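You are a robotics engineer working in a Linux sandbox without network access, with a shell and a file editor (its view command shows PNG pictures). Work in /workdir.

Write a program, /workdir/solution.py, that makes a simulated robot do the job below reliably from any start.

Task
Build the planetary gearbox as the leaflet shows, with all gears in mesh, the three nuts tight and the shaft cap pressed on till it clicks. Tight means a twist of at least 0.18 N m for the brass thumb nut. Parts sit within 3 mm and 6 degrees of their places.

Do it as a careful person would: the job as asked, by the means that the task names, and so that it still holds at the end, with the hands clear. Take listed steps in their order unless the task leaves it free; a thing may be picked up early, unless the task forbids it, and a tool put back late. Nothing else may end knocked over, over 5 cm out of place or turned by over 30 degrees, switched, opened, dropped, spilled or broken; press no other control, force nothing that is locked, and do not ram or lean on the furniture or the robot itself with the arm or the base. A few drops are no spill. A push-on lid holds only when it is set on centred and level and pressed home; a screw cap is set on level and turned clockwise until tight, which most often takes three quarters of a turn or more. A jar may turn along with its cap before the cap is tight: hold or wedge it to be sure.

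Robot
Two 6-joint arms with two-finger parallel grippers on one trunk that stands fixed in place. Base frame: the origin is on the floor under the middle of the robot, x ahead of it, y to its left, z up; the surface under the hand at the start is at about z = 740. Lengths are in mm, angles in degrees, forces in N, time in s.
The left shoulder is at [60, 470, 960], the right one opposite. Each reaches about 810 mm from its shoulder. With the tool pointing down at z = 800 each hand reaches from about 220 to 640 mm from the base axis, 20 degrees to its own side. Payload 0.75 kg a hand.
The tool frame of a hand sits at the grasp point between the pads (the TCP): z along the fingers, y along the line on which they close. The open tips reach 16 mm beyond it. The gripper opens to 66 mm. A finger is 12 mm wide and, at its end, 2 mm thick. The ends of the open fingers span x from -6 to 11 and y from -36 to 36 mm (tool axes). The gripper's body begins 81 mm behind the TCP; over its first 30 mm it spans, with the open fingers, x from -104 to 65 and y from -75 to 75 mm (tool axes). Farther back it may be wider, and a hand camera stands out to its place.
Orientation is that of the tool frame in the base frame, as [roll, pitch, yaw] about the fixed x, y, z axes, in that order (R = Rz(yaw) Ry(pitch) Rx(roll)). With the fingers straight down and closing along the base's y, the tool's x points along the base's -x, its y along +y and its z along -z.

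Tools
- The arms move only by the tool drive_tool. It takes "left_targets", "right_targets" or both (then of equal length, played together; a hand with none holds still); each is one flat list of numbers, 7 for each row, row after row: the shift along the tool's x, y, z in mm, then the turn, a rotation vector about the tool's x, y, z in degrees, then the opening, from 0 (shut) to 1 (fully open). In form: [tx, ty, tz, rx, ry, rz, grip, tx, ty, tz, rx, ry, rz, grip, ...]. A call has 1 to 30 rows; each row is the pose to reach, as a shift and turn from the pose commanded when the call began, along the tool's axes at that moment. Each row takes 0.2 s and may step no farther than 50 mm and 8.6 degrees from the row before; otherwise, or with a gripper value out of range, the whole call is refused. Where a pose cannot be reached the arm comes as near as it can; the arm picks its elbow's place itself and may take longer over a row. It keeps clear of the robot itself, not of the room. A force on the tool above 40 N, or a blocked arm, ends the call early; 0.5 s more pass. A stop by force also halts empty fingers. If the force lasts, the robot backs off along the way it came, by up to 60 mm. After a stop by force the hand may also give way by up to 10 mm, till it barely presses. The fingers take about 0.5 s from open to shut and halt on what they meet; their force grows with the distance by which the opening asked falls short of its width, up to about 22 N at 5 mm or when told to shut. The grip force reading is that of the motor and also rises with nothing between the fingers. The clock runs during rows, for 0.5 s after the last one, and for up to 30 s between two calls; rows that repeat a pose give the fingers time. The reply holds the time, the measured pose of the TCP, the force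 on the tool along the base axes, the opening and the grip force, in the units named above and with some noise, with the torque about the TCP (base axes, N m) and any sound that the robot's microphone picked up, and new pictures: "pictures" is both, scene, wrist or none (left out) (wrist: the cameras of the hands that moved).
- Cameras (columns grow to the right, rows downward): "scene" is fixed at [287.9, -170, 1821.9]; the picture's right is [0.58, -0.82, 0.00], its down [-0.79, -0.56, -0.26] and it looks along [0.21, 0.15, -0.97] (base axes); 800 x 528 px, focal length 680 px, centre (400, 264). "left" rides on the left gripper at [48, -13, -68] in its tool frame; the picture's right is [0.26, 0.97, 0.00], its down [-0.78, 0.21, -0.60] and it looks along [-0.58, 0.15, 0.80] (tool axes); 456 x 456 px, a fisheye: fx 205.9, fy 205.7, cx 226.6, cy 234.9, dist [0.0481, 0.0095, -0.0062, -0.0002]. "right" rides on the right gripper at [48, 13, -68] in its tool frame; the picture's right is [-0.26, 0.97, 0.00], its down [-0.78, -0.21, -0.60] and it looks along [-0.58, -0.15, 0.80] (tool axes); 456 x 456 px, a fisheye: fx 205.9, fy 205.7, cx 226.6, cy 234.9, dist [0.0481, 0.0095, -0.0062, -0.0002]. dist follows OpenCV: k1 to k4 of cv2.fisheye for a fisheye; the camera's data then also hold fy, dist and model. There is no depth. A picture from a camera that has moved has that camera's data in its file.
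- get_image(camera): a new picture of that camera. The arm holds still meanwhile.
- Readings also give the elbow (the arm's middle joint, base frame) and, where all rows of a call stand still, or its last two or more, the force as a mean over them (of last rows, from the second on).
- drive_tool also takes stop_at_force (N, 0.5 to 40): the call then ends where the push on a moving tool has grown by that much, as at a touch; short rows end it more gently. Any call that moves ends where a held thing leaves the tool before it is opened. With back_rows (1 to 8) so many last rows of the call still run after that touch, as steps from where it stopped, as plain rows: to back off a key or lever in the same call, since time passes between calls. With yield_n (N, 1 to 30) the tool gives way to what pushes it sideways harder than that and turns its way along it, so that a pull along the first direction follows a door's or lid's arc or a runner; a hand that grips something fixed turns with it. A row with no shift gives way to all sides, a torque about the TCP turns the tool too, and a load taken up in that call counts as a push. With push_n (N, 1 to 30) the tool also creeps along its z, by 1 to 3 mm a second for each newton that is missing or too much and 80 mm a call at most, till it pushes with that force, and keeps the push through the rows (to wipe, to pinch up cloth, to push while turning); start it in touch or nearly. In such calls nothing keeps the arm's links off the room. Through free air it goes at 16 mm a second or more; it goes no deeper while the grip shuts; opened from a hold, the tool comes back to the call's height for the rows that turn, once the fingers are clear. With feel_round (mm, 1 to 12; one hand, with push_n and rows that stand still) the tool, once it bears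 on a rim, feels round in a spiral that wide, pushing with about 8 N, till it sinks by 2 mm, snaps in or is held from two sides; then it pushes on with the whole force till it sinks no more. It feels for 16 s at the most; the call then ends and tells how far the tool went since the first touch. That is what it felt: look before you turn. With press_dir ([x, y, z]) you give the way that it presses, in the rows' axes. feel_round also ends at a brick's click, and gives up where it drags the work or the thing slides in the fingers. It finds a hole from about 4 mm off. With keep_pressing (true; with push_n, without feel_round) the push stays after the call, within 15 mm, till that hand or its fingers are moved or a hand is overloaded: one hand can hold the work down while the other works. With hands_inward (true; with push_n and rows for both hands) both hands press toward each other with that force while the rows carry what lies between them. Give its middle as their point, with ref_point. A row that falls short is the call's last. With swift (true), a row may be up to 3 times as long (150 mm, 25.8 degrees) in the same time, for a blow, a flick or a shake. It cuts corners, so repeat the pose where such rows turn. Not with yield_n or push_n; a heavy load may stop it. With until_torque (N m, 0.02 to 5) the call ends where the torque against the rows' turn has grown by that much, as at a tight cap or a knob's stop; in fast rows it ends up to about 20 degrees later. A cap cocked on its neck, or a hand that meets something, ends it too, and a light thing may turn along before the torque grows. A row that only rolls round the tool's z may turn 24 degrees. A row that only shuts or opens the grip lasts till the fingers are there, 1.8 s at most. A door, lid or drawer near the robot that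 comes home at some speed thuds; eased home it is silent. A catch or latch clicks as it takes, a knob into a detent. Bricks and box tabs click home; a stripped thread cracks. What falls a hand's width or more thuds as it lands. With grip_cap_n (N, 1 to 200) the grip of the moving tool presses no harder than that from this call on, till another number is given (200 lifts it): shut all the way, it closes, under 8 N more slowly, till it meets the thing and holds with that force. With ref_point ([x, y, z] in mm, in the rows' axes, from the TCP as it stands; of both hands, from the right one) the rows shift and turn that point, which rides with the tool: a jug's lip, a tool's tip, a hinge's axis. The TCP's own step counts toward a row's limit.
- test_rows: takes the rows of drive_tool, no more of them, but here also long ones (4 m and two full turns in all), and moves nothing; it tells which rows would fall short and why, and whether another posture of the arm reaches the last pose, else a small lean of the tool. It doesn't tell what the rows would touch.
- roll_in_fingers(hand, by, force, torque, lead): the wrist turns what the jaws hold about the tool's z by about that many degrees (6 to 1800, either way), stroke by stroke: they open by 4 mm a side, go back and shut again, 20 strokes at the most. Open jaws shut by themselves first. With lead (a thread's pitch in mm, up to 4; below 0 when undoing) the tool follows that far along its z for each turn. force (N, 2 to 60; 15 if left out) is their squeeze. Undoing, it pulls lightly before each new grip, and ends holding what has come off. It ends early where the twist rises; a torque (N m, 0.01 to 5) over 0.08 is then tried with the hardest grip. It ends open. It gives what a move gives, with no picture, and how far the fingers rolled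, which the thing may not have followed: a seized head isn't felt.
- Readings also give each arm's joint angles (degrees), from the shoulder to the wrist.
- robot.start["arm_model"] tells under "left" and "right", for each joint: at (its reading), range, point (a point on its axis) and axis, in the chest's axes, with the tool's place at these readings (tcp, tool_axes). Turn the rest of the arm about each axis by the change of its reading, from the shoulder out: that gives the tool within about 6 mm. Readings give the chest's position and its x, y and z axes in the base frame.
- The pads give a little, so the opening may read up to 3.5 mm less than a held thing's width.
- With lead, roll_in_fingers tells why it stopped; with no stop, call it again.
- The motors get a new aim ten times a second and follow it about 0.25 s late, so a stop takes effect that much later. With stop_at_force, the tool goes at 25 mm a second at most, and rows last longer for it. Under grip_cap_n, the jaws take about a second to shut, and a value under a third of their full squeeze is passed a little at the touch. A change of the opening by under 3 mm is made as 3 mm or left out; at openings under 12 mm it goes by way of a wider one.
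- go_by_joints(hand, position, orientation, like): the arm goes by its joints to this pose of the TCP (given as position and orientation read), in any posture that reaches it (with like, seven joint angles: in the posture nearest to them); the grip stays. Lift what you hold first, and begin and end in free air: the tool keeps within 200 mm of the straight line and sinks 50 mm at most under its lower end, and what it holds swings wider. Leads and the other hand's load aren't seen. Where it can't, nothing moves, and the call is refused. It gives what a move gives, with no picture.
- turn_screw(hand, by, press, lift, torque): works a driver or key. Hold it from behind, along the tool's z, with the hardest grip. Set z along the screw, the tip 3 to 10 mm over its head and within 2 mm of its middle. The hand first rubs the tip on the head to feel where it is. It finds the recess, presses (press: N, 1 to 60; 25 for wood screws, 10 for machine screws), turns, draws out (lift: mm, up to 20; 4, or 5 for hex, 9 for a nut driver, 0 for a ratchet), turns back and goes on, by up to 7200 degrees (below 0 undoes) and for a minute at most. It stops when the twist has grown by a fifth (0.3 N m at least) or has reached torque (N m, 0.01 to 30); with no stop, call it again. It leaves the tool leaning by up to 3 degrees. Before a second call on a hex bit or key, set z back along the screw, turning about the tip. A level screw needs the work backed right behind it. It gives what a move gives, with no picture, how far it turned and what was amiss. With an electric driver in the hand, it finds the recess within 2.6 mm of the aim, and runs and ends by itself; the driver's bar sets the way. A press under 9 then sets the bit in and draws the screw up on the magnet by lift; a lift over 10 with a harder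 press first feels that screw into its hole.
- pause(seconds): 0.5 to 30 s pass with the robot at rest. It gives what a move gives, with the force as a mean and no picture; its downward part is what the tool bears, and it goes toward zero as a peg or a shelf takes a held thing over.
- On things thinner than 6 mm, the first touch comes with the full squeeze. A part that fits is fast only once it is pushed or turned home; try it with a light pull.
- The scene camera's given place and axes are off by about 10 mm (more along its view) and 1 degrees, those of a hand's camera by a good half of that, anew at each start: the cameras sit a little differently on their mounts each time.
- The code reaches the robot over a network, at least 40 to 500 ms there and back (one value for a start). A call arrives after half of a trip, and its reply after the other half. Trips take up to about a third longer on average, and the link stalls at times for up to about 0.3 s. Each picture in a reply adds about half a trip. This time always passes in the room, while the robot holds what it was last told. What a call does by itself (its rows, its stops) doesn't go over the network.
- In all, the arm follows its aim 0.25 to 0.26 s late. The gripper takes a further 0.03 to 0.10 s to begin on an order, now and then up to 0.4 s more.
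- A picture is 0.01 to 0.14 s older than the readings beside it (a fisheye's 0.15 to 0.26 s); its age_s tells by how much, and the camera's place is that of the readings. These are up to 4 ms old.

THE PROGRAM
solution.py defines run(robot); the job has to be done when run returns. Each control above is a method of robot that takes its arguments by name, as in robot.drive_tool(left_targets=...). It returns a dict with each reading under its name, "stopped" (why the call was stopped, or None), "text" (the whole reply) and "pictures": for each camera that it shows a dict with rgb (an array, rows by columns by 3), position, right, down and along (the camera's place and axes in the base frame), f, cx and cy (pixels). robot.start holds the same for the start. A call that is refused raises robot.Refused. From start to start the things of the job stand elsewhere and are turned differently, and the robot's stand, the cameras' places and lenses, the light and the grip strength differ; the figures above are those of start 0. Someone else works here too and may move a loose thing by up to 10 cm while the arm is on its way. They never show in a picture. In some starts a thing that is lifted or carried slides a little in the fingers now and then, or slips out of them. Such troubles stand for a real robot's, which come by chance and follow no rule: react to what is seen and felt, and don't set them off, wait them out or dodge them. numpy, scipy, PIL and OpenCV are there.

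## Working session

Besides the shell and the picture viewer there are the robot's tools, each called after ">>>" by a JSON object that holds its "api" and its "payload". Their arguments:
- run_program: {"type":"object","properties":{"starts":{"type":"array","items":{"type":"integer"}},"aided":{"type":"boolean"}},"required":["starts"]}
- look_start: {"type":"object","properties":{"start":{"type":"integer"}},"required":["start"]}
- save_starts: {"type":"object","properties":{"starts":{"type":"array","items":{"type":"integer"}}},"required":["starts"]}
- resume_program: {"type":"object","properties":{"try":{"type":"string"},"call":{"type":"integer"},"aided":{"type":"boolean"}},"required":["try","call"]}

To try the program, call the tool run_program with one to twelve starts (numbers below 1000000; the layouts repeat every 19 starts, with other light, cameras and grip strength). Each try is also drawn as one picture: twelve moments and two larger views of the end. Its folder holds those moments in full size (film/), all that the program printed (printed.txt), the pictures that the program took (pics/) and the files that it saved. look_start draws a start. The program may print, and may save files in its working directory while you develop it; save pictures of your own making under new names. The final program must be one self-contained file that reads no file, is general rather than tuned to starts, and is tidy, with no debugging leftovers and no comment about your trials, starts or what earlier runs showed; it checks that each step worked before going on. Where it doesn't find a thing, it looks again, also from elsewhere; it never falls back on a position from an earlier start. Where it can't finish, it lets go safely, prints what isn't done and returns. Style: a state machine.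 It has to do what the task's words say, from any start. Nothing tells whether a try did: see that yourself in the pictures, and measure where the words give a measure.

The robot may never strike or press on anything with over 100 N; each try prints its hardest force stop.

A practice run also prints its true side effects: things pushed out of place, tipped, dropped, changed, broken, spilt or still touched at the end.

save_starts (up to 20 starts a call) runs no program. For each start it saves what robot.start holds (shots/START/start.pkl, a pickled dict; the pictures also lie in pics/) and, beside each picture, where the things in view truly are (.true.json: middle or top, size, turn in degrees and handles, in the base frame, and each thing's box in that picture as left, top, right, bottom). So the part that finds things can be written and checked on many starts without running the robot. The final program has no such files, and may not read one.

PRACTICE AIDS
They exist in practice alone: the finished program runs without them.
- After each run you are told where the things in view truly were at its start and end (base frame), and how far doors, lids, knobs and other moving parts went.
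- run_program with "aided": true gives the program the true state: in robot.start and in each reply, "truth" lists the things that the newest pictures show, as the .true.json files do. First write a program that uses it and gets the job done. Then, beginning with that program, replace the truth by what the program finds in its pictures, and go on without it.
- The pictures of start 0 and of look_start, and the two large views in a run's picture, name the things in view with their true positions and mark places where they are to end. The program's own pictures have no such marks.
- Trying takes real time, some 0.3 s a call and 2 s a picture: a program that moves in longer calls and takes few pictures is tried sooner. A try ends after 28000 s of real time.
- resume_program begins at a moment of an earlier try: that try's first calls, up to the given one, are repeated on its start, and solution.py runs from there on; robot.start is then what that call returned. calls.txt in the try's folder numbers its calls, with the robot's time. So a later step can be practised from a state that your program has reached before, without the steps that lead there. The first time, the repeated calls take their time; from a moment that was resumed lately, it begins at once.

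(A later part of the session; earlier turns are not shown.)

```bash
cd /workdir && cat src/a_geom.py src/b_vision.py
```

```text
import collections
import functools

import cv2
import numpy as np
from scipy import ndimage
from scipy.spatial import ConvexHull
from scipy.spatial.distance import cdist
from scipy.spatial.transform import Rotation

# --------------------------------------------------------------------------------------
# Poses (4 x 4 matrices, mm and degrees) and the kinematics of an arm
# --------------------------------------------------------------------------------------
UP = np.array([0.0, 0.0, 1.0])
UPPER_ARM = np.array([59.55, 0.0, 300.0])
FOREARM = 300.0
WRIST_TO_TCP = 199.75
JOINT_LOW = np.array([-170.0, -100.0, 16.0, -170.0, 7.0, -172.0])
JOINT_HIGH = np.array([170.0, 72.0, 170.0, 170.0, 122.0, 172.0])


def turn(vector):
    """The rotation matrix of a rotation vector."""
    return cv2.Rodrigues(np.radians(np.asarray(vector, float)))[0]


def turn_of(matrix):
    """The rotation vector of a rotation matrix."""
    return Rotation.from_matrix(matrix[:3, :3]).as_rotvec(degrees=True)


def about_z(angle):
    c, s = np.cos(np.radians(angle)), np.sin(np.radians(angle))
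    return np.array([[c, -s, 0.0], [s, c, 0.0], [0.0, 0.0, 1.0]])


def about_y(angle):
    c, s = np.cos(np.radians(angle)), np.sin(np.radians(angle))
    return np.array([[c, 0.0, s], [0.0, 1.0, 0.0], [-s, 0.0, c]])


def pose(place=(0, 0, 0), axes=None):
    result = np.eye(4)
    result[:3, 3] = place
    if axes is not None:
        result[:3, :3] = axes
    return result


def inverse(frame):
    return pose(-frame[:3, :3].T @ frame[:3, 3], frame[:3, :3].T)


def apply(frame, points):
    return np.asarray(points, float) @ frame[:3, :3].T + frame[:3, 3]


def nudged(frame, twist):
    """The frame turned about its origin by twist[:3] and shifted by twist[3:]."""
    return pose(frame[:3, 3] + twist[3:], turn(twist[:3]) @ frame[:3, :3])


def twist_between(first, second):
    return np.r_[turn_of(second[:3, :3] @ first[:3, :3].T), second[:3, 3] - first[:3, 3]]


def shifted(frame, shift):
    return pose(frame[:3, 3] + shift, frame[:3, :3])


def raised(frame, height):
    return shifted(frame, height * UP)


def spun(frame, angle):
    """The frame turned about its own z."""
    return frame @ pose(axes=about_z(angle))


def wrap(angle, period=360.0):
    return (angle + period / 2) % period - period / 2


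def length(vector):
    return float(np.linalg.norm(vector))


def unit(vector):
    return vector / (np.linalg.norm(vector, axis=-1, keepdims=True) + 1e-12)


def heading(vector):
    return float(np.degrees(np.arctan2(vector[1], vector[0])))


def toward(angle):
    """Level unit vectors with these headings."""
    angle = np.radians(angle)
    return np.stack([np.cos(angle), np.sin(angle), np.zeros_like(angle)], -1)


def levelled(frame):
    """The frame stood upright."""
    return pose(frame[:3, 3], turn(unit(np.cross(frame[:3, 2], UP)) * lean_of(frame)) @ frame[:3, :3])


def yaw_of(frame):
    return heading(levelled(frame)[:, 0])


def lean_of(frame):
    return float(np.degrees(np.arccos(np.clip(frame[2, 2], -1, 1))))


def tool_axes(azimuth, lean, camera_up=True):
    """Fingers leaning from straight down toward the azimuth, closing along a level line."""
    return about_z(azimuth) @ about_y(180 - lean) @ about_z(180 * camera_up)


def forward(joints):
    """The tool's pose, seen from the shoulder."""
    upper = about_z(joints[0]) @ about_y(joints[1])
    fore = upper @ about_y(joints[2])
    tool = fore @ about_z(joints[3]) @ about_y(joints[4]) @ about_z(joints[5])
    return pose(upper @ UPPER_ARM + FOREARM * fore[:, 2] + WRIST_TO_TCP * tool[:, 2], tool)


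def backward(tool):
    """The joints for tool poses seen from the shoulder; a straight elbow where it is too far."""
    x, y, z = np.moveaxis(tool[..., :3, 3] - WRIST_TO_TCP * tool[..., :3, 2], -1, 0)
    upper, crook = length(UPPER_ARM), np.arctan2(UPPER_ARM[0], UPPER_ARM[2])
    bend = np.arccos(np.clip((x * x + y * y + z * z - upper ** 2 - FOREARM ** 2) / (2 * upper * FOREARM), -1, 1))
    waist = np.arctan2(y, x)
    shoulder = np.arctan2(np.hypot(x, y), z) - np.arctan2(FOREARM * np.sin(bend), upper + FOREARM * np.cos(bend)) - crook
    pitch = (shoulder + bend + crook)[..., None]
    out = np.cos(waist)[..., None] * tool[..., 0, :3] + np.sin(waist)[..., None] * tool[..., 1, :3]
    aside = np.cos(waist)[..., None] * tool[..., 1, :3] - np.sin(waist)[..., None] * tool[..., 0, :3]
    across = np.cos(pitch) * out - np.sin(pitch) * tool[..., 2, :3]
    along = np.sin(pitch) * out + np.cos(pitch) * tool[..., 2, :3]
    return np.degrees(np.stack([waist, shoulder, bend + crook, np.arctan2(aside[..., 2], across[..., 2]),
                                np.arccos(np.clip(along[..., 2], -1, 1)), np.arctan2(along[..., 1], -along[..., 0])], -1))


def joint_room(joints):
    """How far the joints stay inside their ranges (below 0: outside)."""
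    return np.minimum(joints - JOINT_LOW, JOINT_HIGH - joints).min(-1)


def jacobian(joints, point=(0, 0, 0)):
    """Turn (degrees) and shift of a point of the tool per degree of each joint, seen from the shoulder."""
    upper = about_z(joints[0]) @ about_y(joints[1])
    fore = upper @ about_y(joints[2])
    tool = forward(joints)
    elbow = upper @ UPPER_ARM
    wrist = elbow + FOREARM * fore[:, 2]
    axes = np.array([UP, upper[:, 1], upper[:, 1], fore[:, 2], fore @ about_z(joints[3])[:, 1], tool[:3, 2]])
    arms = apply(tool, point) - np.array([0 * UP, 0 * UP, elbow, wrist, wrist, wrist])
    return np.vstack([axes.T, np.radians(np.cross(axes, arms)).T])


# --------------------------------------------------------------------------------------
# Pictures of a hand camera, and fitting the edges of a known shape to them
# --------------------------------------------------------------------------------------
FIELD_OF_VIEW = 62.0
FINGER_BODY = np.array([(-2, 0, 16), (8, 0, 16), (-2, 2, 16), (8, 2, 16), (18, 25, -36), (24, 31, -46),
                        (27, 31, -54), (29, 6, -50), (18, 5, -36), (-27, 6.7, -50), (-27, 28, -50),
                        (-34, 8, -72), (-34, 30, -72), (28, 8, -66), (28, 30, -66)], float)
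FINGER_FACES = ConvexHull(FINGER_BODY).equations
BAR = (10.0, -71.3)
HUES = {"light": (0.33, 0.34, 0.33), "teal": (-1.0, 0.5, 0.5), "yellow": (0.5, 0.5, -1.3), "red": (1.0, -1.0, 0.0),
        "blue": (-0.7, -0.3, 1.0), "green": (-0.7, 1.0, -0.3), "white": (0.0, 0.0, 1.0), "steel": (-0.9, 0.0, 1.4)}


class Lens:
    """A fisheye lens."""

    def __init__(self, picture):
        self.focal = np.array([picture["f"], picture["fy"]])
        self.centre = np.array([picture["cx"], picture["cy"]])
        self.dist = picture["dist"]
        rows, columns = np.indices(picture["rgb"].shape[:2])
        self.field = self.rays(np.dstack([columns, rows])).astype(np.float32)
        self.inside = self.field[..., 2] > np.cos(np.radians(FIELD_OF_VIEW))
        self.inside[:3] = self.inside[-3:] = self.inside[:, :3] = self.inside[:, -3:] = False

    def stretch(self, angle):
        square, k = angle * angle, self.dist
        return 1 + square * (k[0] + square * (k[1] + square * (k[2] + square * k[3])))

    def project(self, points):
        aside = np.hypot(points[..., 0], points[..., 1]) + 1e-9
        angle = np.minimum(np.arctan2(aside, points[..., 2]), 1.7)
        return (angle * self.stretch(angle) / aside)[..., None] * points[..., :2] * self.focal + self.centre

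    def rays(self, pixels):
        flat = (pixels - self.centre) / self.focal
        angle = bent = np.linalg.norm(flat, axis=-1, keepdims=True) + 1e-9
        for _ in range(6):
            angle = bent / self.stretch(angle)
        return np.concatenate([np.sin(angle) * flat / bent, np.cos(angle)], -1)


def sample(image, pixels, smooth=True):
    """The image's values at these pixels, which may have any shape."""
    flat = pixels.reshape(-1, 2).astype(np.float32)
    padded = np.resize(flat, (len(flat) // 1024 + 1, 1024, 2)) if len(flat) else np.zeros((1, 1, 2), np.float32)
    values = cv2.remap(image, padded, None, cv2.INTER_LINEAR if smooth else cv2.INTER_NEAREST)
    return values.reshape(-1, *image.shape[2:])[:len(flat)].reshape(pixels.shape[:-1] + image.shape[2:])


class Shot:
    """A picture with the joints and the opening at that moment, and where its camera was."""

    def __init__(self, rgb, lens, joints, gap):
        self.rgb, self.lens, self.joints, self.gap = rgb.astype(np.float32), lens, joints, gap
        self.camera = self.mount = self.free = None
        self.planes = {}

    def locate(self, camera, mount):
        """Set the camera's pose in the room and on the tool, and mask the fingers."""
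        self.camera, self.mount = camera, mount
        rays = self.lens.field @ np.float32(mount[:3, :3].T)
        hidden = np.uint8(~self.lens.inside | (rays[..., 2] * (mount[0, 3] - BAR[0]) < -rays[..., 0] * (BAR[1] - mount[2, 3])))
        for side in (-1, 1):
            body = apply(inverse(mount), (FINGER_BODY + (0, self.gap / 2, 0)) * (1, side, 1))
            along = np.linspace(0, 1, 12)[:, None, None, None]
            pixels = self.lens.project((body[:, None] * along + body[None] * (1 - along)).reshape(-1, 3))
            cv2.fillConvexPoly(hidden, cv2.convexHull(np.int32(np.round(pixels))), 1)
        self.free = ndimage.distance_transform_edt(hidden == 0).astype(np.float32)

    @property
    def tool(self):
        return self.camera @ inverse(self.mount)

    @property
    def eye(self):
        return self.camera[:3, 3]

    def plane(self, hue):
        if hue not in self.planes:
            self.planes[hue] = self.rgb @ np.float32(HUES[hue])
        return self.planes[hue]

    def tint(self):
        """Log red and blue against green, and a share of log green, less those of the worktop."""
        red, green, blue = np.moveaxis(np.log(self.rgb + 8), -1, 0)
        tint = np.dstack([red - green, blue - green, 0.3 * green])
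        worktop = (self.free > 3) & (tint[..., 1] < -0.12) & (abs(tint[..., 0] - 0.15) < 0.17)
        return tint - np.median(tint[worktop] if worktop.any() else tint[self.lens.inside], axis=0)

    def pixels(self, points):
        return self.lens.project((points - self.eye) @ self.camera[:3, :3])

    def sees(self, points, margin=2.0):
        return sample(self.free, self.pixels(np.asarray(points, float))) > margin

    def sees_between_fingers(self, points):
        """Which points of a held part no finger stands in front of."""
        ends = np.vstack([self.mount[:3, 3], apply(inverse(self.tool), points)])
        seen = sample(np.uint8(self.lens.inside), self.pixels(points), False) > 0
        for side in (-1, 1):
            outside = (ends * (1, side, 1) - (0, self.gap / 2 + 0.3, 0)) @ FINGER_FACES[:, :3].T + FINGER_FACES[:, 3]
            fall = outside[1:] - outside[0]
            crossing = outside[1:] / np.where(abs(fall) < 1e-9, 1e-9, fall)
            seen &= np.where(fall > 0, crossing, 0).max(1).clip(0) >= np.where(fall < 0, crossing, 1).min(1)
        return seen

    def on_level(self, pixels, height):
        """Where the rays through these pixels meet a level plane."""
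        rays = self.lens.rays(np.asarray(pixels, float)) @ self.camera[:3, :3].T
        return self.eye + rays * (height - self.eye[2]) / np.minimum(rays[..., 2:], -0.02)


def level_grid(middle, reach, step):
    """Points of a level square; rows run along y, columns along x."""
    line = np.arange(-reach, reach + step / 2, step)
    return np.dstack([*np.meshgrid(line, line), np.zeros((len(line), len(line)))]) + middle


def hidden_by(drums, eye, points):
    """Which points the upright drums (x, y, low, high, radius) hide from the eye."""
    if not len(drums):
        return np.zeros(len(points), bool)
    drums, way = np.asarray(drums, float), (eye - points)[:, None]
    rise = np.where(abs(way[..., 2]) < 1e-6, 1e-6, way[..., 2])
    ends = [(drums[:, k] + inset - points[:, 2:]) / rise for k, inset in ((2, 0.3), (3, -0.3))]
    first, last = np.maximum(np.minimum(*ends), 0), np.minimum(np.maximum(*ends), 1)
    offset = points[:, None, :2] - drums[:, :2]
    nearest = np.clip(-(offset * way[..., :2]).sum(-1) / ((way[..., :2] ** 2).sum(-1) + 1e-9), first, last)
    apart = np.linalg.norm(offset + nearest[..., None] * way[..., :2], axis=-1)
    return ((first < last) & (apart < drums[:, 4] - 0.3)).any(1)


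class Shape:
    """The edges of a thing in its own frame.

    An edge point holds: place (3), direction (3), outward (3), the drop to the lower rim that
    makes the outline on the near side, the step (1: brighter inside, -1: darker, 0: either)
    and the hue in which it shows.
    """

    def __init__(self):
        self.points = np.zeros((0, 12))
        self.walls, self.solids, self.bulk = [], [], []

    def add(self, places, directions, outward, step, hue="light", drop=0.0):
        tail = np.tile([drop, step, list(HUES).index(hue)], (len(places), 1))
        self.points = np.vstack([self.points, np.hstack([places, np.broadcast_to(directions, places.shape),
                                                         np.broadcast_to(outward, places.shape), tail])])
        return self

    def rim(self, middle, radius, step, hue="light", drop=0.0, arc=(0, 360), spacing=1.2):
        count = int(np.clip(np.radians(arc[1] - arc[0]) * radius / spacing, 6, 160))
        angles = arc[0] + (arc[1] - arc[0]) * (np.arange(count) + 0.5) / count
        return self.add(middle + radius * toward(angles), toward(angles + 90), toward(angles), step, hue, drop)

    def line(self, start, end, outward, step, hue="light", drop=0.0, spacing=1.5):
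        start, end = np.array(start, float), np.array(end, float)
        along = np.linspace(0, 1, max(2, int(length(end - start) / spacing)))[:, None]
        return self.add(start + along * (end - start), unit(end - start), np.array(outward, float), step, hue, drop)

    def wall(self, middle, radius, drop, step, hue="light"):
        """The two straight outlines of an upright drum whose top is at the middle."""
        self.walls.append((np.array(middle, float), radius, drop, step, hue))
        return self

    def solid(self, middle, radius, drop):
        self.solids.append((middle[0], middle[1], middle[2] - drop, middle[2], radius))
        return self

    def bulge(self, middles, radius):
        """Drums with their tops at these middles, which the gripper has to keep clear of."""
        self.bulk += [(*middle, radius) for middle in np.atleast_2d(middles)]
        return self

    def join(self, other, frame):
        """Add the edges of another shape that is placed in this one's frame."""
        points = other.points.copy()
        points[:, :9] = (points[:, :9].reshape(-1, 3) @ frame[:3, :3].T).reshape(-1, 9)
        points[:, :3] += frame[:3, 3]
        self.points = np.vstack([self.points, points])
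        return self

    def seen_from(self, eye):
        """The edge points that show from this place."""
        view = Shape()
        way, drop = eye - self.points[:, :3], self.points[:, 9]
        near = (way * self.points[:, 6:9]).sum(1) > 0
        lower = self.points[(drop > 0) & (near != (way[:, 2] < -drop))]
        lower[:, 2] -= lower[:, 9]
        view.points = np.vstack([self.points[(drop == 0) | (near != (way[:, 2] > 0))], lower])
        for middle, radius, drop, step, hue in self.walls:
            apart = length((eye - middle)[:2])
            if apart > 3 * radius:
                for side in (-1, 1):
                    outward = toward(heading(eye - middle) + side * np.degrees(np.arccos(radius / apart)))
                    top = middle + radius * outward
                    view.line(top - UP, top - (drop - 1) * UP, outward, step, hue)
        return view.points[~hidden_by(self.solids, eye, view.points[:, :3])]


def edge_profiles(shot, edges, frame, reach):
    """Pixels and normals of the edges, and the steepness of the picture across each of them.

    The frame leads from the edges' own axes to those of the camera.
    """
    places = apply(frame, edges[:, :3])
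    pixels = shot.lens.project(places)
    along = unit(shot.lens.project(places + 0.1 * edges[:, 3:6] @ frame[:3, :3].T) - pixels)
    normals = along[:, ::-1] * (1, -1)
    outward = shot.lens.project(places + 0.1 * edges[:, 6:9] @ frame[:3, :3].T) - pixels
    normals = normals * np.where((outward * normals).sum(1) < 0, -1, 1)[:, None]
    across = np.arange(-reach - 3, reach + 3.1, 0.5)
    spots = (pixels[:, None, None] + across[:, None, None] * normals[:, None, None]
             + np.array([-0.7, 0.7])[:, None] * along[:, None, None])
    values = np.zeros(spots.shape[:2], np.float32)
    for index in np.unique(edges[:, 11]):
        chosen = edges[:, 11] == index
        values[chosen] = sample(shot.plane(list(HUES)[int(index)]), spots[chosen]).mean(-1)
    slope = -2 * ndimage.gaussian_filter1d(values, 1.6, axis=1, order=1)[:, 5:-5]
    return pixels, normals, np.where(edges[:, 10:11] == 0, abs(slope), slope * edges[:, 10:11])


def match_edges(shot, edges, frame, reach):
    """For each edge point: the pixel where it truly shows, the normal there, and a weight."""
    pixels, normals, slope = edge_profiles(shot, edges, frame, reach)
    across = (np.arange(slope.shape[1]) - (slope.shape[1] - 1) / 2) / 2
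    before, here, after = slope[:, :-2], slope[:, 1:-1], slope[:, 2:]
    merit = np.where((here >= before) & (here > after), here, 0) * np.exp(-(across[1:-1] / reach) ** 2)
    best = np.arange(len(edges)), merit.argmax(1)
    bend = np.minimum(before[best] - 2 * here[best] + after[best], -1e-6)
    shift = across[1:-1][best[1]] + np.clip((before[best] - after[best]) / (4 * bend), -0.3, 0.3)
    weights = np.where(merit[best] > 0, np.clip((here[best] - 1.0) / 8.0, 0, 1), 0)
    return pixels + shift[:, None] * normals, normals, weights


def edge_equations(shot, edges, frame, reach):
    """Rows that tie a twist of the edges' frame (in its own axes) to how far each edge is off."""
    found, normals, weights = match_edges(shot, edges, frame, reach)
    places = apply(frame, edges[:, :3])
    pixels = shot.lens.project(places)
    slopes = np.stack([((shot.lens.project(places + 0.05 * frame[:3, k]) - pixels) * normals).sum(1) / 0.05
                       for k in range(3)], 1)
    return np.hstack([np.radians(np.cross(edges[:, :3], slopes)), slopes]), ((found - pixels) * normals).sum(1), weights


class Fit:
    """A fitted pose, what the edges tell of its twist, and the share of the edges that matched."""

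    def __init__(self, frame, information, share, count):
        self.frame, self.information, self.share, self.count = frame, information, share, count


def own_twist(first, second):
    """The twist from one frame to another in the axes of the first."""
    return twist_between(np.eye(4), inverse(first) @ second)


def fit_edges(views, frame, spread, reaches, expected=None):
    """Move the frame till its edges lie on those of the pictures.

    views(frame) lists (shot, camera pose, edges); spread says how far each part of the
    twist may be from the expected frame; reaches says how many pixels to search, round by round.
    """
    expected = frame if expected is None else expected
    prior = np.diag(1.0 / np.square(spread))
    fit = Fit(frame, np.zeros((6, 6)), 0.0, 0)
    for reach in reaches:
        parts = [edge_equations(shot, edges, inverse(camera) @ fit.frame, reach)
                 for shot, camera, edges in views(fit.frame) if len(edges)]
        if not parts:
            return Fit(fit.frame, np.zeros((6, 6)), 0.0, 0)
        rows, misses, weights = (np.concatenate(column) for column in zip(*parts))
        twist, pull = np.zeros(6), prior @ own_twist(fit.frame, expected)
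        for width in (reach, reach / 2, max(reach / 4, 0.5), max(reach / 5, 0.4)):
            trusted = weights / (1 + ((misses - rows @ twist) / width) ** 2) ** 2
            information = (rows * trusted[:, None]).T @ rows
            twist = np.linalg.solve(information + prior, rows.T @ (trusted * misses) + pull)
        matched = (weights > 0.1) & (abs(misses - rows @ twist) < 0.8)
        fit = Fit(fit.frame @ nudged(np.eye(4), twist), information, float(matched.mean()), int(matched.sum()))
    return fit


def edges_in_view(shot, shape, frame, others=()):
    """The edges of a placed shape that neither the fingers nor the other drums hide."""
    edges = shape.seen_from(apply(inverse(frame), shot.eye))
    places = apply(frame, edges[:, :3])
    seen = shot.sees(places, 3.5)
    near = np.linalg.norm(places - shot.tool[:3, 3], axis=1) < 26
    if near.any():
        seen[near] = shot.sees_between_fingers(places[near])
    return edges[seen & ~hidden_by(others, shot.eye, places)]


def fit_shape(shots, shape, frame, spread, reaches=(4, 2.5, 1.5, 1.5), others=(), expected=None):
    return fit_edges(lambda now: [(shot, shot.camera, edges_in_view(shot, shape, now, others)) for shot in shots],
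                     frame, spread, reaches, expected)


def edge_strength(shot, shape, frame, others=()):
    """How well the picture bears out the shape's edges at this very pose."""
    edges = edges_in_view(shot, shape, frame, others)
    if len(edges) < 8:
        return 0.0
    return float(np.clip(edge_profiles(shot, edges, inverse(shot.camera) @ frame, 1)[2].max(1), -8, 12).mean())


def finger_edges(gap, eye):
    """The edges of both fingers in the tool frame that stand out against the room."""
    shape = Shape()
    for side in (-1, 1):
        def at(x, y, z):
            return x, side * (y + gap / 2), z
        if side * eye[1] < gap / 2 - 6:
            shape.line(at(-3.0, 0.15, 13.4), at(-25.1, 6.33, -46.7), (-1, 0, 0), -1, spacing=2.7)
        shape.line(at(0.2, -0.12, 16), at(5.8, -0.12, 16), (0, 0, 1), -1, spacing=0.9)
        shape.line(at(8.18, 3.16, 13.4), at(16.8, 22.67, -30.8), (0.5, side, 0), -1, spacing=2.0)
    return shape.points


def fit_mount(shots, given):
    """Where the camera truly sits on the tool, from the fingers in pictures with several openings."""
    steps = np.arange(-24, 25, 2.0)
    shifts = np.stack(np.meshgrid(steps, steps, steps), -1).reshape(-1, 3)
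    score = np.zeros(len(shifts))
    for shot in shots:
        edges = finger_edges(shot.gap, given[:3, 3])[::3]
        normals = edge_profiles(shot, edges, inverse(given), 1)[1]
        pixels = shot.lens.project((edges[:, :3] - given[:3, 3] - shifts[:, None]) @ given[:3, :3])
        soft = np.log(cv2.GaussianBlur(shot.plane("light"), (0, 0), 2) + 10)
        score += (sample(soft, pixels + 4 * normals) - sample(soft, pixels - 4 * normals)).mean(1)
    mount = shifted(given, shifts[score.argmax()])

    def views(tool):
        result = []
        for shot in shots:
            edges = finger_edges(shot.gap, (inverse(tool) @ mount)[:3, 3])
            pixels = shot.lens.project(apply(inverse(mount) @ tool, edges[:, :3]))
            result.append((shot, mount, edges[sample(np.uint8(shot.lens.inside), pixels, False) > 0]))
        return result
    fit = fit_edges(views, np.eye(4), (0.7, 0.7, 0.7, 10, 10, 10), (6, 4, 3, 2, 2))
    fit.frame = inverse(fit.frame) @ mount
    return fit
```

```bash
cd /workdir && cat dev/x50.py dev/off.py dev/show.py nt.sh dev/harness.py; for s in 1; do ./nt.sh 50 $s 220 | tail -75; done
```

```text
MAX_SETBACKS = 4
def strokes_trial(job, name, spots, drums, rows, force=12.0, n=6):
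    part, work = job.part, job.work
    job.find_base()
    hand = job.hands[0]
    part.frame = pose(np.r_[apply(work.base, part.seat.place)[:2], part.place[2]])
    cost, *swing = plan_strokes(hand, np.r_[part.place[:2], NUT_SEATED], work.drums(part))
    swept = np.vstack([gripper_hull(tool, STROKE_GAP) for tool in Strokes(hand, part.place, *swing).tools()])
    _, hold = plan_touch(hand.partner, spots(work), drums(work), swept)
    note('TRIAL', name, swing, apply(hold, CORNER))
    job.use(hand)
    hand.opening = STROKE_GAP + 2
    strokes = Strokes(hand, part.place.copy(), *swing)
    job.see_nut(hand.peek(raised(strokes.start, 25), work.drums()), strokes)
    touch(hand.partner, hold, work.drums())
    hand.partner.press(CORNER, force)
    job.see_nut(hand.move(raised(strokes.start, 12), pace=12, look=True), strokes)
    hand.settle(CORNER, apply(strokes.start, CORNER))
    strokes.rehearse()
    for r in rows:
        note('ROWS', r)
        for k in range(n):
            twist, shot = strokes.turn(r, look=k % 3 == 2)
            if shot:
                job.see_nut(shot, strokes)
    note('holder at', apply(hand.partner.tool, CORNER))
    hand.grip(STROKE_GAP)
    for each in job.hands:
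        each.relax()
        each.move(raised(each.tool, 10), each.lifted(each.tool, 30), pace=12)
    flush()

def main(robot):
    if robot.start['t'] < 5:
        Job.tighten = lambda self: self.advance
        Job.tighten.__name__ = 'tighten'
        job = Job(robot)
        return job.run(job.calibrate)
    job = restore('/workdir/runs/048_start19/cp_586_tighten.pkl', robot)
    job.work.spares = {}
    rim = lambda work: [apply(work.base, 76 * toward(angle)) for angle in np.arange(0.0, 360.0, 10.0) if abs(wrap(angle, 120)) < 35]
    arm = lambda r: lambda work: apply(work.seated(COVER)[0].frame, r * toward(np.array([0, 120, 240.])))
    but_cover = lambda work: work.drums(work.seated(COVER)[0])
    strokes_trial(job, 'rim', rim, lambda work: work.drums()[1:], (4,), n=9)
    strokes_trial(job, 'arm 30', arm(30), but_cover, (4,))
import sys,pickle,time,glob,os
sys.path.insert(0,'/workdir/dev')
for f in sorted(glob.glob('/workdir/src/[a-z]_*.py'))+['/workdir/dev/harness.py']: exec(compile(open(f).read(),f,'exec'))
exec(open('/workdir/dev/lib.py').read().split("'exec'))\n",1)[1])
exec(open('/workdir/dev/sv.py').read().split("\n",1)[1])
def rundir(run): return glob.glob('/workdir/runs/%03d_start%s'%(int(run.split(':')[0]),run.split(':')[1]))[0]
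def cps(run): return sorted(glob.glob(rundir(run)+'/cp_*'),key=lambda f:int(f.split('cp_')[1].split('_')[0]))
def cp(run,n): return restore(glob.glob(rundir(run)+'/cp_%s*'%(n if isinstance(n,str) else '%d_'%n))[0],None)
def flushnotes():
    print('\n'.join(NOTES)); NOTES.clear()
print=_print
# show.py run:start cols scale crop(0=full) n1 n2 n3-n4 ...
from lib import *
a=sys.argv; L=[e for e in load(a[1]) if e['kind']=='shot']; ims=[]
for t in a[5:]:
    lo,hi=(map(int,t.split('-')) if '-' in t else (int(t),int(t)))
    for e in L:
        if lo<=e['n']<=hi:
            s=as_shot(e); h=int(a[4])
            ims.append(draw(s,[] if os.environ.get('RAW') else e['marks'],float(a[3]),(apply(s.tool,[3,0,10.]),h) if h else None,text=e['n']))
mont(ims,'/workdir/v/a.png',int(a[2]),1)
#!/bin/bash
# nt.sh RUN START [width]
grep -v -e ' base ' -e seated -e 'in hand' -e ' near ' -e ' level ' /workdir/runs/$(printf %03d $1)_start$2/notes.txt | cut -c1-${3:-300}


# ---------------- development harness ----------------
import gzip, pickle, os, time, traceback
np.set_printoptions(precision=2, suppress=True, linewidth=200)
LOG = []
NOTES = []


def note(*a):
    NOTES.append('%4d ' % Spy.calls + ' '.join(str(np.round(x, 2)) if isinstance(x, (float, np.ndarray, np.floating)) else str(x) for x in a))


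class Spy:
    calls = 0
    truth = None

    def __init__(self, robot):
        self.robot = robot
        self.start = robot.start
        self.Refused = robot.Refused
        Spy.truth = robot.start.get('truth')

    def __getattr__(self, name):
        if name.startswith('__'):
        def call(**k):
            r = getattr(self.robot, name)(**k)
            Spy.calls += 1
            if r.get('truth'):
                Spy.truth = r['truth']
            LOG.append(dict(kind='call', n=Spy.calls, name=name, k=k, r={a: b for a, b in r.items() if a != 'pictures'}))
            return r
        return call


_shot = Hand.shot


def settle_entry(e):
    e['marks'] = [apply(m[1], edges_in_view(e['shot'], *m)[:, :3]).astype(np.float32) if isinstance(m, tuple) else m for m in e['marks']]
    del e['shot']


def _logged(self, reply=None):
    s = _shot(self, reply)
    s.n = Spy.calls
    LOG.append(dict(kind='shot', n=Spy.calls, side=self.side, jpg=cv2.imencode('.jpg', s.rgb.astype(np.uint8), [cv2.IMWRITE_JPEG_QUALITY, 97, cv2.IMWRITE_JPEG_SAMPLING_FACTOR, cv2.IMWRITE_JPEG_SAMPLING_FACTOR_444])[1], joints=s.joints, gap=s.gap,
                    camera=s.camera, mount=s.mount, truth=Spy.truth, marks=[], shot=s))
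    s.marks = LOG[-1]['marks']
    for e in [e for e in LOG if 'shot' in e][:-24]:
        settle_entry(e)
    return s


Hand.shot = _logged


def checkpoint(name, state):
    hands = [h for h in (state.values() if isinstance(state, dict) else vars(state).values()) if isinstance(h, Hand)]
    for h in (state.get('hands', []) if isinstance(state, dict) else getattr(state, 'hands', [])):
        hands.append(h)

    class P(pickle.Pickler):
        def persistent_id(self, o):
            if isinstance(o, Spy):
                return 'robot'
            if isinstance(o, Lens):
                return 'lens'
            if isinstance(o, Seat):
                return 'seat %d' % SEATS.index(o)
            if isinstance(o, Kind):
                return 'class ' + [k for k, v in globals().items() if v is o][0]
            if isinstance(o, type) and o.__name__ in globals() and globals()[o.__name__] is o and o.__module__ == __name__:
                return 'class ' + o.__name__
    with gzip.open(f'cp_{name}.pkl', 'wb', 1) as f:
        P(f).dump((Spy.calls, state))


def restore(path, robot):
    lens = Lens(pickle.load(open('/workdir/shots/0/start.pkl', 'rb'))['pictures']['left'])

    class U(pickle.Unpickler):
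        def persistent_load(self, i):
            return robot if i == 'robot' else lens if i == 'lens' else SEATS[int(i[5:])] if i.startswith('seat') else globals()[i[6:]]
    Spy.calls, state = U((gzip.open if open(path, 'rb').read(2) == b'\x1f\x8b' else open)(path, 'rb')).load()
    return state


def truths(name):
    th = Spy.truth['things'] if isinstance(Spy.truth, dict) else Spy.truth
    return [t for t in th if name in t['name']]


STOP_AT = 99
MAX_SETBACKS = 99
_print = print


def print(*a):
    note('PRINT', *a)


class Enough(Exception):
    pass


def dev_hook(job, state):
    name = state.__name__
    if name in ('choose', 'tighten', 'press_cap', 'search', 'finish', 'survey', 'hover', 'check', 'locate'):
        checkpoint(f'{Spy.calls}_{name}', job)
        flush()
    if name == 'choose' and job.step >= STOP_AT or job.setbacks > MAX_SETBACKS:
        checkpoint(f'{Spy.calls}_end_{name}', job)
        raise Enough()


def flush():
    open('notes.txt', 'w').write('\n'.join(NOTES) + '\n')


def main(robot):
    job = Job(robot)
    job.run(job.calibrate)


def run(robot):
    t0 = time.time()
    try:
        main(Spy(robot))
    except Enough:
        pass
    except Exception:
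        NOTES.append(traceback.format_exc())
        _print(traceback.format_exc()[-600:])
    for e in LOG:
        if 'shot' in e:
            settle_entry(e)
    pickle.dump(LOG, open('log.pkl', 'wb'))
    open('notes.txt', 'w').write('\n'.join(NOTES) + '\n')
    _print([l for l in NOTES if '==' in l][-1:], sum('!!' in l for l in NOTES), 'setbacks', 'calls', Spy.calls, 'real', round(time.time() - t0), 'cpu', round(time.process_time()))
 674 == advance 14 right t 1228.2
 674 == find_base 15 right t 1228.2
 676 == choose 15 right t 1239.8
 676 == locate 15 right t 1239.8
 679   measured [-157.25 -408.49   -3.09] lean 0.0 yaw 0.0 0.96 252
 679 == take 15 right t 1249.4
 679   carry right 6.03  [ 37. -64.  64.] lean 44 width 26 [-11.  39. 110.  49.  61.  32.] [ 27.  64.  38.  44.  55. 109.]
 690   beside 1.47
 691   gripped 1.47 24.3
 693 == hover 15 right t 1266.4
 696 == insert 15 right t 1273.5
 706   lowered to -0.3 owed 3.3: 9.0(-1.0 -0.7) 6.3(0.2 -0.2) 3.1(1.5 -0.3) 3.1(1.8 -0.6) 0.6(-0.1 0.5) 0.4(-0.3 0.5) 0.4(-0.3 0.4) J -0.3(-0.6 0.2)
 710 == check 15 right t 1288.6
 713   result [0.66 0.41 0.22] lean 0.14 yaw -55.63 0.92 223
 713 == tighten 15 right t 1294.4
 713 == advance 15 right t 1294.4
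 713 == find_base 16 right t 1294.4
 714 == choose 16 right t 1296.9
 714 == locate 16 right t 1296.9
 718   measured [ 110.55 -149.47   -0.25] lean 0.0 yaw -90.77 0.74 329
 718 == take 16 right t 1313.3
 718   carry right 5.33  [-0.  2. 56.] lean 37 width 14 [  27.   59.   54.  -14.   31. -157.] [  48.   57.   47.  -31.   52. -121.]
 723   beside -1.2
 724   gripped -1.2 13.9
 726 == hover 16 right t 1323.5
 729 == insert 16 right t 1330.0
 746   lowered to 13.6 owed 8.5: 21.2(-0.1 0.5) 21.0(-0.1 0.6) 20.6(0.0 0.7) 17.0(1.0 0.8) 17.2(0.6 0.5) J 14.9(1.0 1.9) 16.1(-0.7 -0.8) J 14.0(0.1 1.3) 13.9(0.2 1.4) J 13.9(-0.1 -1.2) J 14.1(-0.8 0.4) J 14.0(-0.9 -0.7) 
 748 == hover 16 right t 1355.2
 751 == insert 16 right t 1360.4
 771   lowered to 14.0 owed 8.0: 25.3(-1.5 -1.9) 22.2(0.2 -0.6) 21.8(0.4 -0.3) 22.5(-0.9 0.8) 22.1(-0.5 0.5) 18.6(0.5 1.9) 18.4(0.1 -0.3) 19.2(-0.7 -0.9) J 17.3(0.2 0.3) J 16.6(0.5 0.7) 16.3(0.5 1.0) J 14.0(0.8 1.5) 14.0
 773 == hover 16 right t 1388.2
 776 == insert 16 right t 1393.6
 800   lowered to 14.2 owed 6.9: 23.1(-0.5 -0.9) 20.1(0.1 0.8) 20.2(0.7 -0.4) 21.2(-1.3 0.1) 20.2(-0.2 0.2) 20.2(-0.1 -0.1) 20.4(-0.1 -0.7) 20.5(-1.6 0.0) 19.3(-0.5 0.6) J 19.0(0.5 -1.6) 18.0(0.8 0.5) J 17.7(-0.9 0.1) J 
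 802 == hover 16 right t 1429.0
 805 == insert 16 right t 1434.4
 821   lowered to 12.3 owed 7.5: 26.7(-3.0 -2.1) 22.0(-1.5 -1.1) 20.1(-0.1 0.1) 18.7(0.3 0.5) 15.9(0.6 1.6) 13.8(1.4 2.4) 13.7(-0.4 0.1) J 12.7(-0.8 0.1) 12.9(-0.9 -0.0) J 12.5(0.3 0.7) J 12.6(-0.8 0.1) J 12.6(-0.9 1.1) 
 823 PRINT crank: it does not go in
 823 !! it does not go in
 823 == put_aside 16 right t 1456.9
 823 == lay_down 16 right t 1456.9
 833   laid -3.5
 836 == locate 16 right t 1472.4
 840   measured [-237.39  151.95   -6.82] lean 0.0 yaw -59.93 0.85 305
 840 == take 16 right t 1488.7
 840   carry right 5.38  [ 1.  1. 56.] lean 37 width 14 [ 57.  60.  55.  37.  40. 118.] [ 38.  50.  60.  19.  35. 152.]
 845   beside 0.43
 846   gripped 0.43 14.1
 848 == hover 16 right t 1499.4
 851 == insert 16 right t 1505.8
 886   lowered to 2.4 owed 6.9: 21.2(-0.0 0.5) 21.1(0.7 -0.4) 21.2(-0.4 -0.1) 18.5(-0.1 0.1) 18.5(-0.5 -0.4) 18.4(-0.8 -0.4) J 16.2(0.3 0.3) 14.8(1.5 2.0) 13.1(1.3 2.6) J 12.5(0.4 0.9) 12.2(0.6 1.2) J 11.8(-1.1 -0.1) J 1
 889 == check 16 right t 1566.4
 892   result [-3.05 -3.06 21.79] lean 1.94 yaw -98.9 0.09 32
 892 PRINT crank: it is not in its seat
 892 !! it is not in its seat
 892 == search 16 right t 1572.6
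 896   search
 896 == check 16 left t 1585.5
 899   result [-2.76 -4.49  3.37] lean 0.48 yaw -97.99 0.06 28
 899 PRINT crank: it is not in its seat
 899 !! it is not in its seat
 899 == search 16 left t 1591.4
 902   search
 902 == survey 16 left t 1598.0
 921 crank
 921 cap 0.35@-148,-318
 921 == choose 16 right t 1645.8
 921 PRINT crank: none is in sight
 921 !! none is in sight
 921 == survey 16 right t 1645.8
 941 crank
 941 cap 0.19@-142,-324
 941 == choose 16 right t 1699.9
 941 PRINT crank: none is in sight
 941 !! none is in sight
 941 == survey 16 right t 1699.9
```

```bash
cd /workdir && for s in 1 5 14 8 2 4 7 15; do echo "--- $s"; awk '/choose 16/{f=1} f' runs/050_start$s/notes.txt | grep -e carry -e 'in hand' -e lowered -e result -e '!!' | awk '/choose 17/{exit} 1' | cut -c1-330 | head -14; done
```

```text
--- 1
 718   carry right 5.33  [-0.  2. 56.] lean 37 width 14 [  27.   59.   54.  -14.   31. -157.] [  48.   57.   47.  -31.   52. -121.]
 726   in hand [-0.86 -0.3   0.34 -0.42  0.84  2.81] 0.75 80
 727   in hand [-1.6  -1.09  0.02 -0.17  0.81  3.19] 0.81 86
 729   in hand [-1.69 -1.31  0.06 -0.09  0.69  3.46] 0.75 79
 746   lowered to 13.6 owed 8.5: 21.2(-0.1 0.5) 21.0(-0.1 0.6) 20.6(0.0 0.7) 17.0(1.0 0.8) 17.2(0.6 0.5) J 14.9(1.0 1.9) 16.1(-0.7 -0.8) J 14.0(0.1 1.3) 13.9(0.2 1.4) J 13.9(-0.1 -1.2) J 14.1(-0.8 0.4) J 14.0(-0.9 -0.7) J 13.9(-0.8 1.6) J 13.8(-2.1 -0.6) J 13.6(0.4 0.2)
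 749   in hand [-1.06 -0.7   0.24 -0.05  0.88  3.63] 0.83 87
 751   in hand [-1.28 -1.02 -0.06  0.18  0.88  3.97] 0.83 86
 771   lowered to 14.0 owed 8.0: 25.3(-1.5 -1.9) 22.2(0.2 -0.6) 21.8(0.4 -0.3) 22.5(-0.9 0.8) 22.1(-0.5 0.5) 18.6(0.5 1.9) 18.4(0.1 -0.3) 19.2(-0.7 -0.9) J 17.3(0.2 0.3) J 16.6(0.5 0.7) 16.3(0.5 1.0) J 14.0(0.8 1.5) 14.0(0.5 1.2) J 14.5(-1.1 -1.1) J 13.0(1.3 0.7) J 14.5(-2.8 -2.2) J 14.1(-0.8 0.6) J 14.0(-0.5 0.7)
 774   in hand [-1.22 -1.09  0.01  0.22  0.94  3.72] 0.82 84
 776   in hand [-1.19 -1.51 -0.2   0.2   1.08  3.81] 0.86 89
 800   lowered to 14.2 owed 6.9: 23.1(-0.5 -0.9) 20.1(0.1 0.8) 20.2(0.7 -0.4) 21.2(-1.3 0.1) 20.2(-0.2 0.2) 20.2(-0.1 -0.1) 20.4(-0.1 -0.7) 20.5(-1.6 0.0) 19.3(-0.5 0.6) J 19.0(0.5 -1.6) 18.0(0.8 0.5) J 17.7(-0.9 0.1) J 15.1(1.0 1.6) 15.5(0.8 0.5) J 15.7(0.0 1.0) J 16.6(-1.0 -1.9) J 14.1(0.7 3.5) J 15.7(-0.0 -0.9) J 14.6(0.9 0.9
 803   in hand [-0.89 -1.68 -0.14  0.16  1.19  3.69] 0.8 83
 805   in hand [-0.72 -1.74 -0.09  0.15  1.21  3.7 ] 0.81 84
 821   lowered to 12.3 owed 7.5: 26.7(-3.0 -2.1) 22.0(-1.5 -1.1) 20.1(-0.1 0.1) 18.7(0.3 0.5) 15.9(0.6 1.6) 13.8(1.4 2.4) 13.7(-0.4 0.1) J 12.7(-0.8 0.1) 12.9(-0.9 -0.0) J 12.5(0.3 0.7) J 12.6(-0.8 0.1) J 12.6(-0.9 1.1) J 12.4(-1.0 -0.0) J 12.3(-0.4 -0.4)
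--- 5
 862   carry right 5.84  [-1.  1. 56.] lean 41 width 14 [ 30.  60.  55.  29.  29. 143.] [ 46.  60.  44.  17.  38. 160.]
 870   in hand [ 0.16 -0.77 -0.44  0.69 -0.51 -0.09] 0.8 105
 871   in hand [-2.15 -0.08 -0.25  0.71 -0.52  0.03] 0.72 92
 873   in hand [-2.21  0.13 -0.39  0.68 -0.45  0.36] 0.69 87
 913   lowered to 1.5 owed 7.5: 22.6(0.4 -0.7) 21.5(0.6 -1.2) 21.4(0.4 -0.2) 21.4(0.4 -0.3) 21.5(0.4 -0.8) 21.4(0.1 -0.7) 21.1(-1.2 -0.8) 20.1(-0.9 0.2) 20.1(-0.6 0.1) 20.1(-0.6 -0.0) J 18.9(1.6 -0.7) J 17.8(0.2 1.0) 17.9(0.3 1.0) J 18.1(0.5 -0.8) J 17.4(0.5 -0.2) J 14.9(0.5 1.9) 14.9(0.3 1.5) J 14.9(-0.9 -0.9) J 13.5(1.8 0.1) J
 919   result [-8.51 -1.25  4.52] lean 1.56 yaw -76.0 0.12 52
 919 !! it is not in its seat
 926   result [-7.32 -1.83  4.54] lean 0.51 yaw -76.17 0.11 46
 926 !! it is not in its seat
 948 !! none is in sight
 968 !! none is in sight
 988 !! none is in sight
--- 14
 734   carry right 5.72  [-1.  1. 56.] lean 41 width 14 [ 30.  60.  55.  29.  29. 141.] [ 46.  59.  44.  16.  37. 159.]
 743   in hand [-0.81  0.15 -0.04  0.05 -0.21  0.18] 0.78 94
 744   in hand [ 0.33 -0.65 -0.46  0.22 -0.34  0.27] 0.61 88
 746   in hand [-1.07  0.78  0.01 -0.17 -0.27  0.31] 0.73 87
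 770   lowered to 7.6 owed 7.4: 19.9(0.6 -0.1) 19.9(0.7 -0.1) 19.2(-0.6 -0.4) 18.4(0.1 0.1) 18.4(0.1 -0.0) 17.5(0.1 0.1) 15.3(-0.1 0.1) 14.8(-0.8 -0.9) J 12.2(-0.1 0.0) 12.2(-0.3 -0.2) J 12.7(0.0 -0.4) J 10.6(-0.0 0.8) J 10.3(-0.2 0.1) J 9.8(-0.4 1.6) J 11.0(-2.1 -0.7) J 10.7(-0.5 -1.5) J 8.1(0.7 0.7) J 8.0(1.1 1.1) J 8.6(0.4 0.
 773   in hand [ 6.33  9.59  4.52 -1.9  -2.09  6.05] 0.62 78
 775   in hand [ 6.33  9.59  4.52 -1.9  -2.09  6.05] 0.19 24
 775   lowered to -18.4 owed -18.7:
 781   result [-1.06  0.74 11.73] lean 2.6 yaw -80.73 0.1 44
 781 !! it is not in its seat
 788   result [-1.1  -1.24 21.66] lean 1.61 yaw -75.92 0.1 43
 788 !! it is not in its seat
 810 !! none is in sight
 830 !! none is in sight
--- 8
 656   carry right 9.78  [-1. -1. 56.] lean 47 width 14 [ 29.  68.  43.  21.  23. 154.] [ 42.  49.  69.  53.  29. 109.]
 675   in hand [ 4.77 -0.36  0.23 -0.57  1.37 -0.7 ] 0.55 34
 676   in hand [ 6.25 -0.96  0.97 -0.5   1.61 -0.33] 0.57 36
 678   in hand [ 5.54  0.04  0.52 -0.68  1.41 -0.35] 0.65 40
 713   lowered to 8.1 owed 7.3: 23.0(-0.6 -0.8) 21.6(-0.5 -0.6) 20.9(-0.8 -0.1) 20.4(-0.4 0.5) 20.4(-0.4 0.6) 20.4(-0.3 0.2) 20.5(-0.7 -0.1) 20.4(-0.3 0.0) 20.4(-0.3 -0.0) J 20.4(-0.6 -0.7) J 20.4(-0.1 -0.5) J 18.1(-0.2 1.0) J 18.3(0.7 -0.0) J 18.0(0.2 -0.1) J 17.8(-1.8 0.8) J 17.6(-0.3 -0.4) J 15.7(1.2 -1.1) J 15.1(1.3 -0.1) J 
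 716   in hand [13.22  4.81 -1.53 -2.3   5.3   4.92] 0.65 41
 718   in hand [12.43  4.97 -1.59 -2.42  5.2   5.17] 0.65 41
 740   lowered to 5.1 owed 6.5: 20.6(0.1 0.4) 20.6(0.1 0.4) 20.5(-0.0 0.1) J 17.7(-0.5 0.0) 17.7(-0.6 0.2) 17.6(-0.7 -0.2) J 16.9(-0.6 0.1) J 15.7(1.9 -0.6) 15.9(0.9 0.1) J 14.8(0.1 -0.9) J 11.7(4.5 -1.9) 11.6(3.0 -1.8) J 6.9(0.7 1.4) 6.1(0.8 1.2) 5.9(0.3 -0.2) J 6.2(-0.6 -0.6) J 6.0(0.4 -0.3) J 5.9(-1.4 -0.6) J 5.6(-1.2 -0.8) J
 743   in hand [17.11  8.96  2.24 -3.38  3.31  8.81] 0.59 37
 743 !! the base is not where it was
 744   in hand [15.41  6.4   3.65 -3.77  3.25  9.1 ] 0.71 45
 745   in hand [14.53  6.43  3.64 -3.93  3.14  9.33] 0.61 38
 745 !! the base is not where it was
 746   in hand [14.42  6.19  3.99 -4.17  3.23  9.39] 0.61 38
--- 2
 757   carry right 9.07  [-2.  0. 56.] lean 47 width 14 [ 30.  67.  44.  11.  24. 162.] [31. 58. 51. 50. 52. 97.]
 763   in hand [-2.25  2.53 -0.97 -3.67  4.8   2.6 ] 0.66 89
 764   in hand [-1.1   2.55  0.28 -3.7   4.44  2.51] 0.65 82
 766   in hand [-1.74  2.57  0.17 -3.91  4.49  2.54] 0.59 75
 787   lowered to 1.5 owed 3.4: 23.1(-0.6 -0.8) 21.4(0.3 -0.7) 20.6(0.4 -0.3) 19.4(0.3 0.1) 18.6(0.2 -0.1) 17.0(0.0 -0.1) 15.4(0.2 -0.3) J 12.8(2.4 -0.1) 11.8(0.0 -0.5) 9.0(0.3 -0.3) 7.5(-0.3 -0.5) J 5.4(0.6 -1.0) 5.2(0.6 -1.0) J 3.3(1.5 0.2) 3.2(-0.1 0.2) J 3.7(-0.4 -0.8) J 1.7(0.0 0.7) J 2.9(-0.9 -0.7) J 1.5(1.2 0.5)
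 793   result [ 0.43  0.85 -0.85] lean 1.0 yaw -40.07 0.78 262
 797   carry right 3.55  [-3. -2. 74.] lean 28 width 19 [ 19.  28. 118. -56.  29. -80.] [  50.   57.   45.  -16.   56. -149.]
 806   in hand [-0.04  0.22  0.04  0.93 -0.62  0.25] 0.65 31
 807   in hand [-0.03  0.23  0.04  0.97 -0.42  0.7 ] 0.66 35
 809   in hand [-0.07  0.23  0.04  0.77 -0.59  1.42] 0.81 42
 817   lowered to -0.7 owed 0.0: 10.1(-0.7 -0.3) 8.6(-0.2 0.7) 7.0(0.3 1.6) 7.2(-0.3 0.2) 7.0(-0.3 0.2) J -0.7(0.7 1.5)
 823   result [ 0.72  0.88 -1.17] lean 0.05 yaw 56.25 0.74 144
--- 4
 759   carry right 5.35  [-3. -1. 56.] lean 37 width 14 [  29.   59.   55.  -19.   30. -152.] [  50.   56.   49.  -36.   52. -115.]
 769   in hand [-3.68  0.29 -2.88 -0.11 -1.12  0.7 ] 0.68 73
 770   in hand [-5.49  0.06 -3.45 -0.17 -1.26  1.  ] 0.63 68
 772   in hand [-5.26 -0.48 -3.47  0.25 -1.21  1.26] 0.72 77
 793   lowered to 0.8 owed 2.1: 23.4(-0.4 -1.0) 23.6(-0.5 -2.1) 22.9(-0.2 -0.7) 22.7(-0.1 -0.7) 22.6(-0.2 -0.6) 21.3(-0.4 -1.0) 20.9(0.0 -1.2) 20.2(0.1 -0.2) 18.7(0.4 0.2) 18.2(0.5 -0.2) 16.9(0.6 -0.8) 10.8(-0.2 0.9) 7.8(-0.5 1.5) 8.3(-1.0 -1.1) J 5.3(0.6 0.2) 5.3(0.5 -0.2) 5.2(0.3 -0.9) J 2.2(0.6 1.2) 0.8(0.9 1.6)
 799   result [-0.47 -0.79 -0.24] lean 4.37 yaw -100.55 0.71 269
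 804   carry right 3.73  [-3. -2. 74.] lean 37 width 19 [ -7.  37. 104.  53.  45.  63.] [ 39.  61.  40.  21.  48. 142.]
 813   in hand [ 0.09  0.33 -0.45  0.38  0.77  1.29] 0.81 44
 814   in hand [ 0.11  0.34 -0.45  0.37  0.52  1.65] 0.76 41
 816   in hand [ 0.09  0.35 -0.45  0.28  0.49  1.86] 0.78 42
 828   lowered to -0.1 owed 4.0: 6.3(0.4 -0.0) J 5.7(0.2 -1.4) 4.2(-1.2 -0.5) J 2.0(1.7 0.7) 2.0(1.7 0.8) J 2.4(-0.5 -0.4) J 0.4(1.3 1.1) 0.5(1.1 1.0) J 0.7(-0.5 -0.5) J -0.1(-0.1 -0.3)
 834   result [-0.42 -1.28 -1.32] lean 0.04 yaw -1.32 1.0 169
--- 7
 728   carry left 6.91  [-0. -0. 56.] lean 44 width 14 [ -26.   63.   50.  -35.   30. -130.] [-20.  56.  53. -46.  73. -79.]
 737   in hand [ 0.36  0.44 -3.42 -0.55  3.19  1.47] 0.73 97
 738   in hand [-1.17  0.51 -4.2  -0.53  3.13  1.69] 0.62 83
 740   in hand [-1.83  0.82 -4.93 -0.01  3.39  2.  ] 0.62 81
 767   lowered to 2.3 owed 4.9: 20.0(0.7 -0.5) 20.8(0.7 0.5) 20.5(0.7 0.5) 18.4(1.2 -0.3) 17.2(1.5 -0.6) 14.9(-0.7 -0.3) 12.7(-1.5 -0.6) 12.4(-1.5 1.1) J 11.2(0.0 -0.2) 11.1(-0.5 0.1) J 11.2(1.5 -0.3) J 10.8(-0.4 0.6) J 10.8(0.0 0.9) J 9.8(-0.2 -0.3) J 9.6(0.1 -0.1) J 7.2(0.2 -1.4) J 5.5(0.3 -1.8) 5.9(0.4 0.1) J 4.2(0.6 -1.3) J 
 773   result [ 0.4  -0.72 -0.51] lean 1.84 yaw 36.93 0.8 283
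 777   carry right 6.2  [-1.  1. 73.] lean 47 width 19 [13. 48. 87. 52. 65. 50.] [ 50.  65.  38.  10.  32. 164.]
 785   in hand [-0.16 -0.15 -0.12  0.81  0.46 -0.11] 0.57 28
 786   in hand [-8.55 -3.2  -0.12 -0.06  0.72 -0.71] 0.67 42
 788   in hand [-0.17 -0.16 -0.12  0.06 -0.4  -0.65] 0.66 35
 804   lowered to 1.1 owed 4.4: 12.0(-0.9 -1.1) 11.2(-0.3 -1.3) 9.2(-0.0 0.1) 6.7(0.5 0.4) 7.2(-0.3 -0.5) 6.8(-0.5 -0.7) J 5.5(0.4 -0.8) 5.1(0.4 -0.4) J 4.5(-0.7 0.1) J 3.8(-0.0 0.5) J 2.3(0.8 0.7) 1.2(0.1 0.9) J 2.5(0.4 -1.3) J 1.1(-0.6 -0.3)
 810   result [ 0.27 -0.76 -0.12] lean 0.06 yaw -52.12 0.91 200
--- 15
 711   carry right 5.41  [-1. -1. 56.] lean 37 width 14 [  32.   51.   70.  -34.   29. -128.] [  51.   49.   63.  -36.   47. -114.]
 721   in hand [-3.8  -0.77 -3.51  0.52  0.51 -0.61] 0.76 50
 722   in hand [-4.34 -0.82 -3.94  0.61  0.57 -0.23] 0.7 47
 724   in hand [-4.59 -0.06 -3.68  0.71  0.34 -0.02] 0.76 50
 759   lowered to 1.6 owed 6.9: 23.2(-0.8 -0.6) 22.3(-0.9 -0.8) 20.3(-0.1 0.0) 20.0(-0.1 0.1) 19.3(0.0 0.0) 17.4(-0.4 -0.3) 16.7(-0.9 -0.9) J 15.3(0.1 0.4) 15.7(-0.6 -0.3) J 13.7(1.6 1.8) J 16.2(-1.9 -1.5) J 13.0(1.9 2.1) J 14.0(-1.3 0.8) J 12.7(0.8 -0.1) J 9.3(1.5 2.1) 11.1(0.1 0.3) J 11.4(-1.1 0.1) J 8.4(1.7 1.6) J 8.8(-1.7 -0
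 765   result [0.58 0.31 0.57] lean 4.35 yaw -88.16 0.79 289
 768   carry right 4.39  [-2. -1. 73.] lean 33 width 19 [ 17.  29. 123. -52.  44. -46.] [  51.   54.   51.  -24.   49. -135.]
 776   in hand [ 0.25  0.03  0.46 -0.2  -0.79 -0.48] 0.84 41
 777   in hand [ 0.26  0.04  0.46 -0.07 -0.83 -0.26] 0.71 34
 779   in hand [ 0.27  0.04  0.46 -0.08 -0.78 -0.1 ] 0.77 37
 787   lowered to -0.4 owed 0.0: 9.4(-0.5 0.3) 8.0(-0.0 0.7) 7.3(-0.8 -0.3) 4.8(-0.4 0.8) 3.5(-0.8 0.4) -0.4(0.2 0.9)
 793   result [ 0.46  0.64 -0.71] lean 0.06 yaw 95.6 0.9 182
```

```bash
cd /workdir/dev && python3 show.py 50:1 4 1.6 130 726-729 749-751 848-851 890-892
```

```text
(no output)
```

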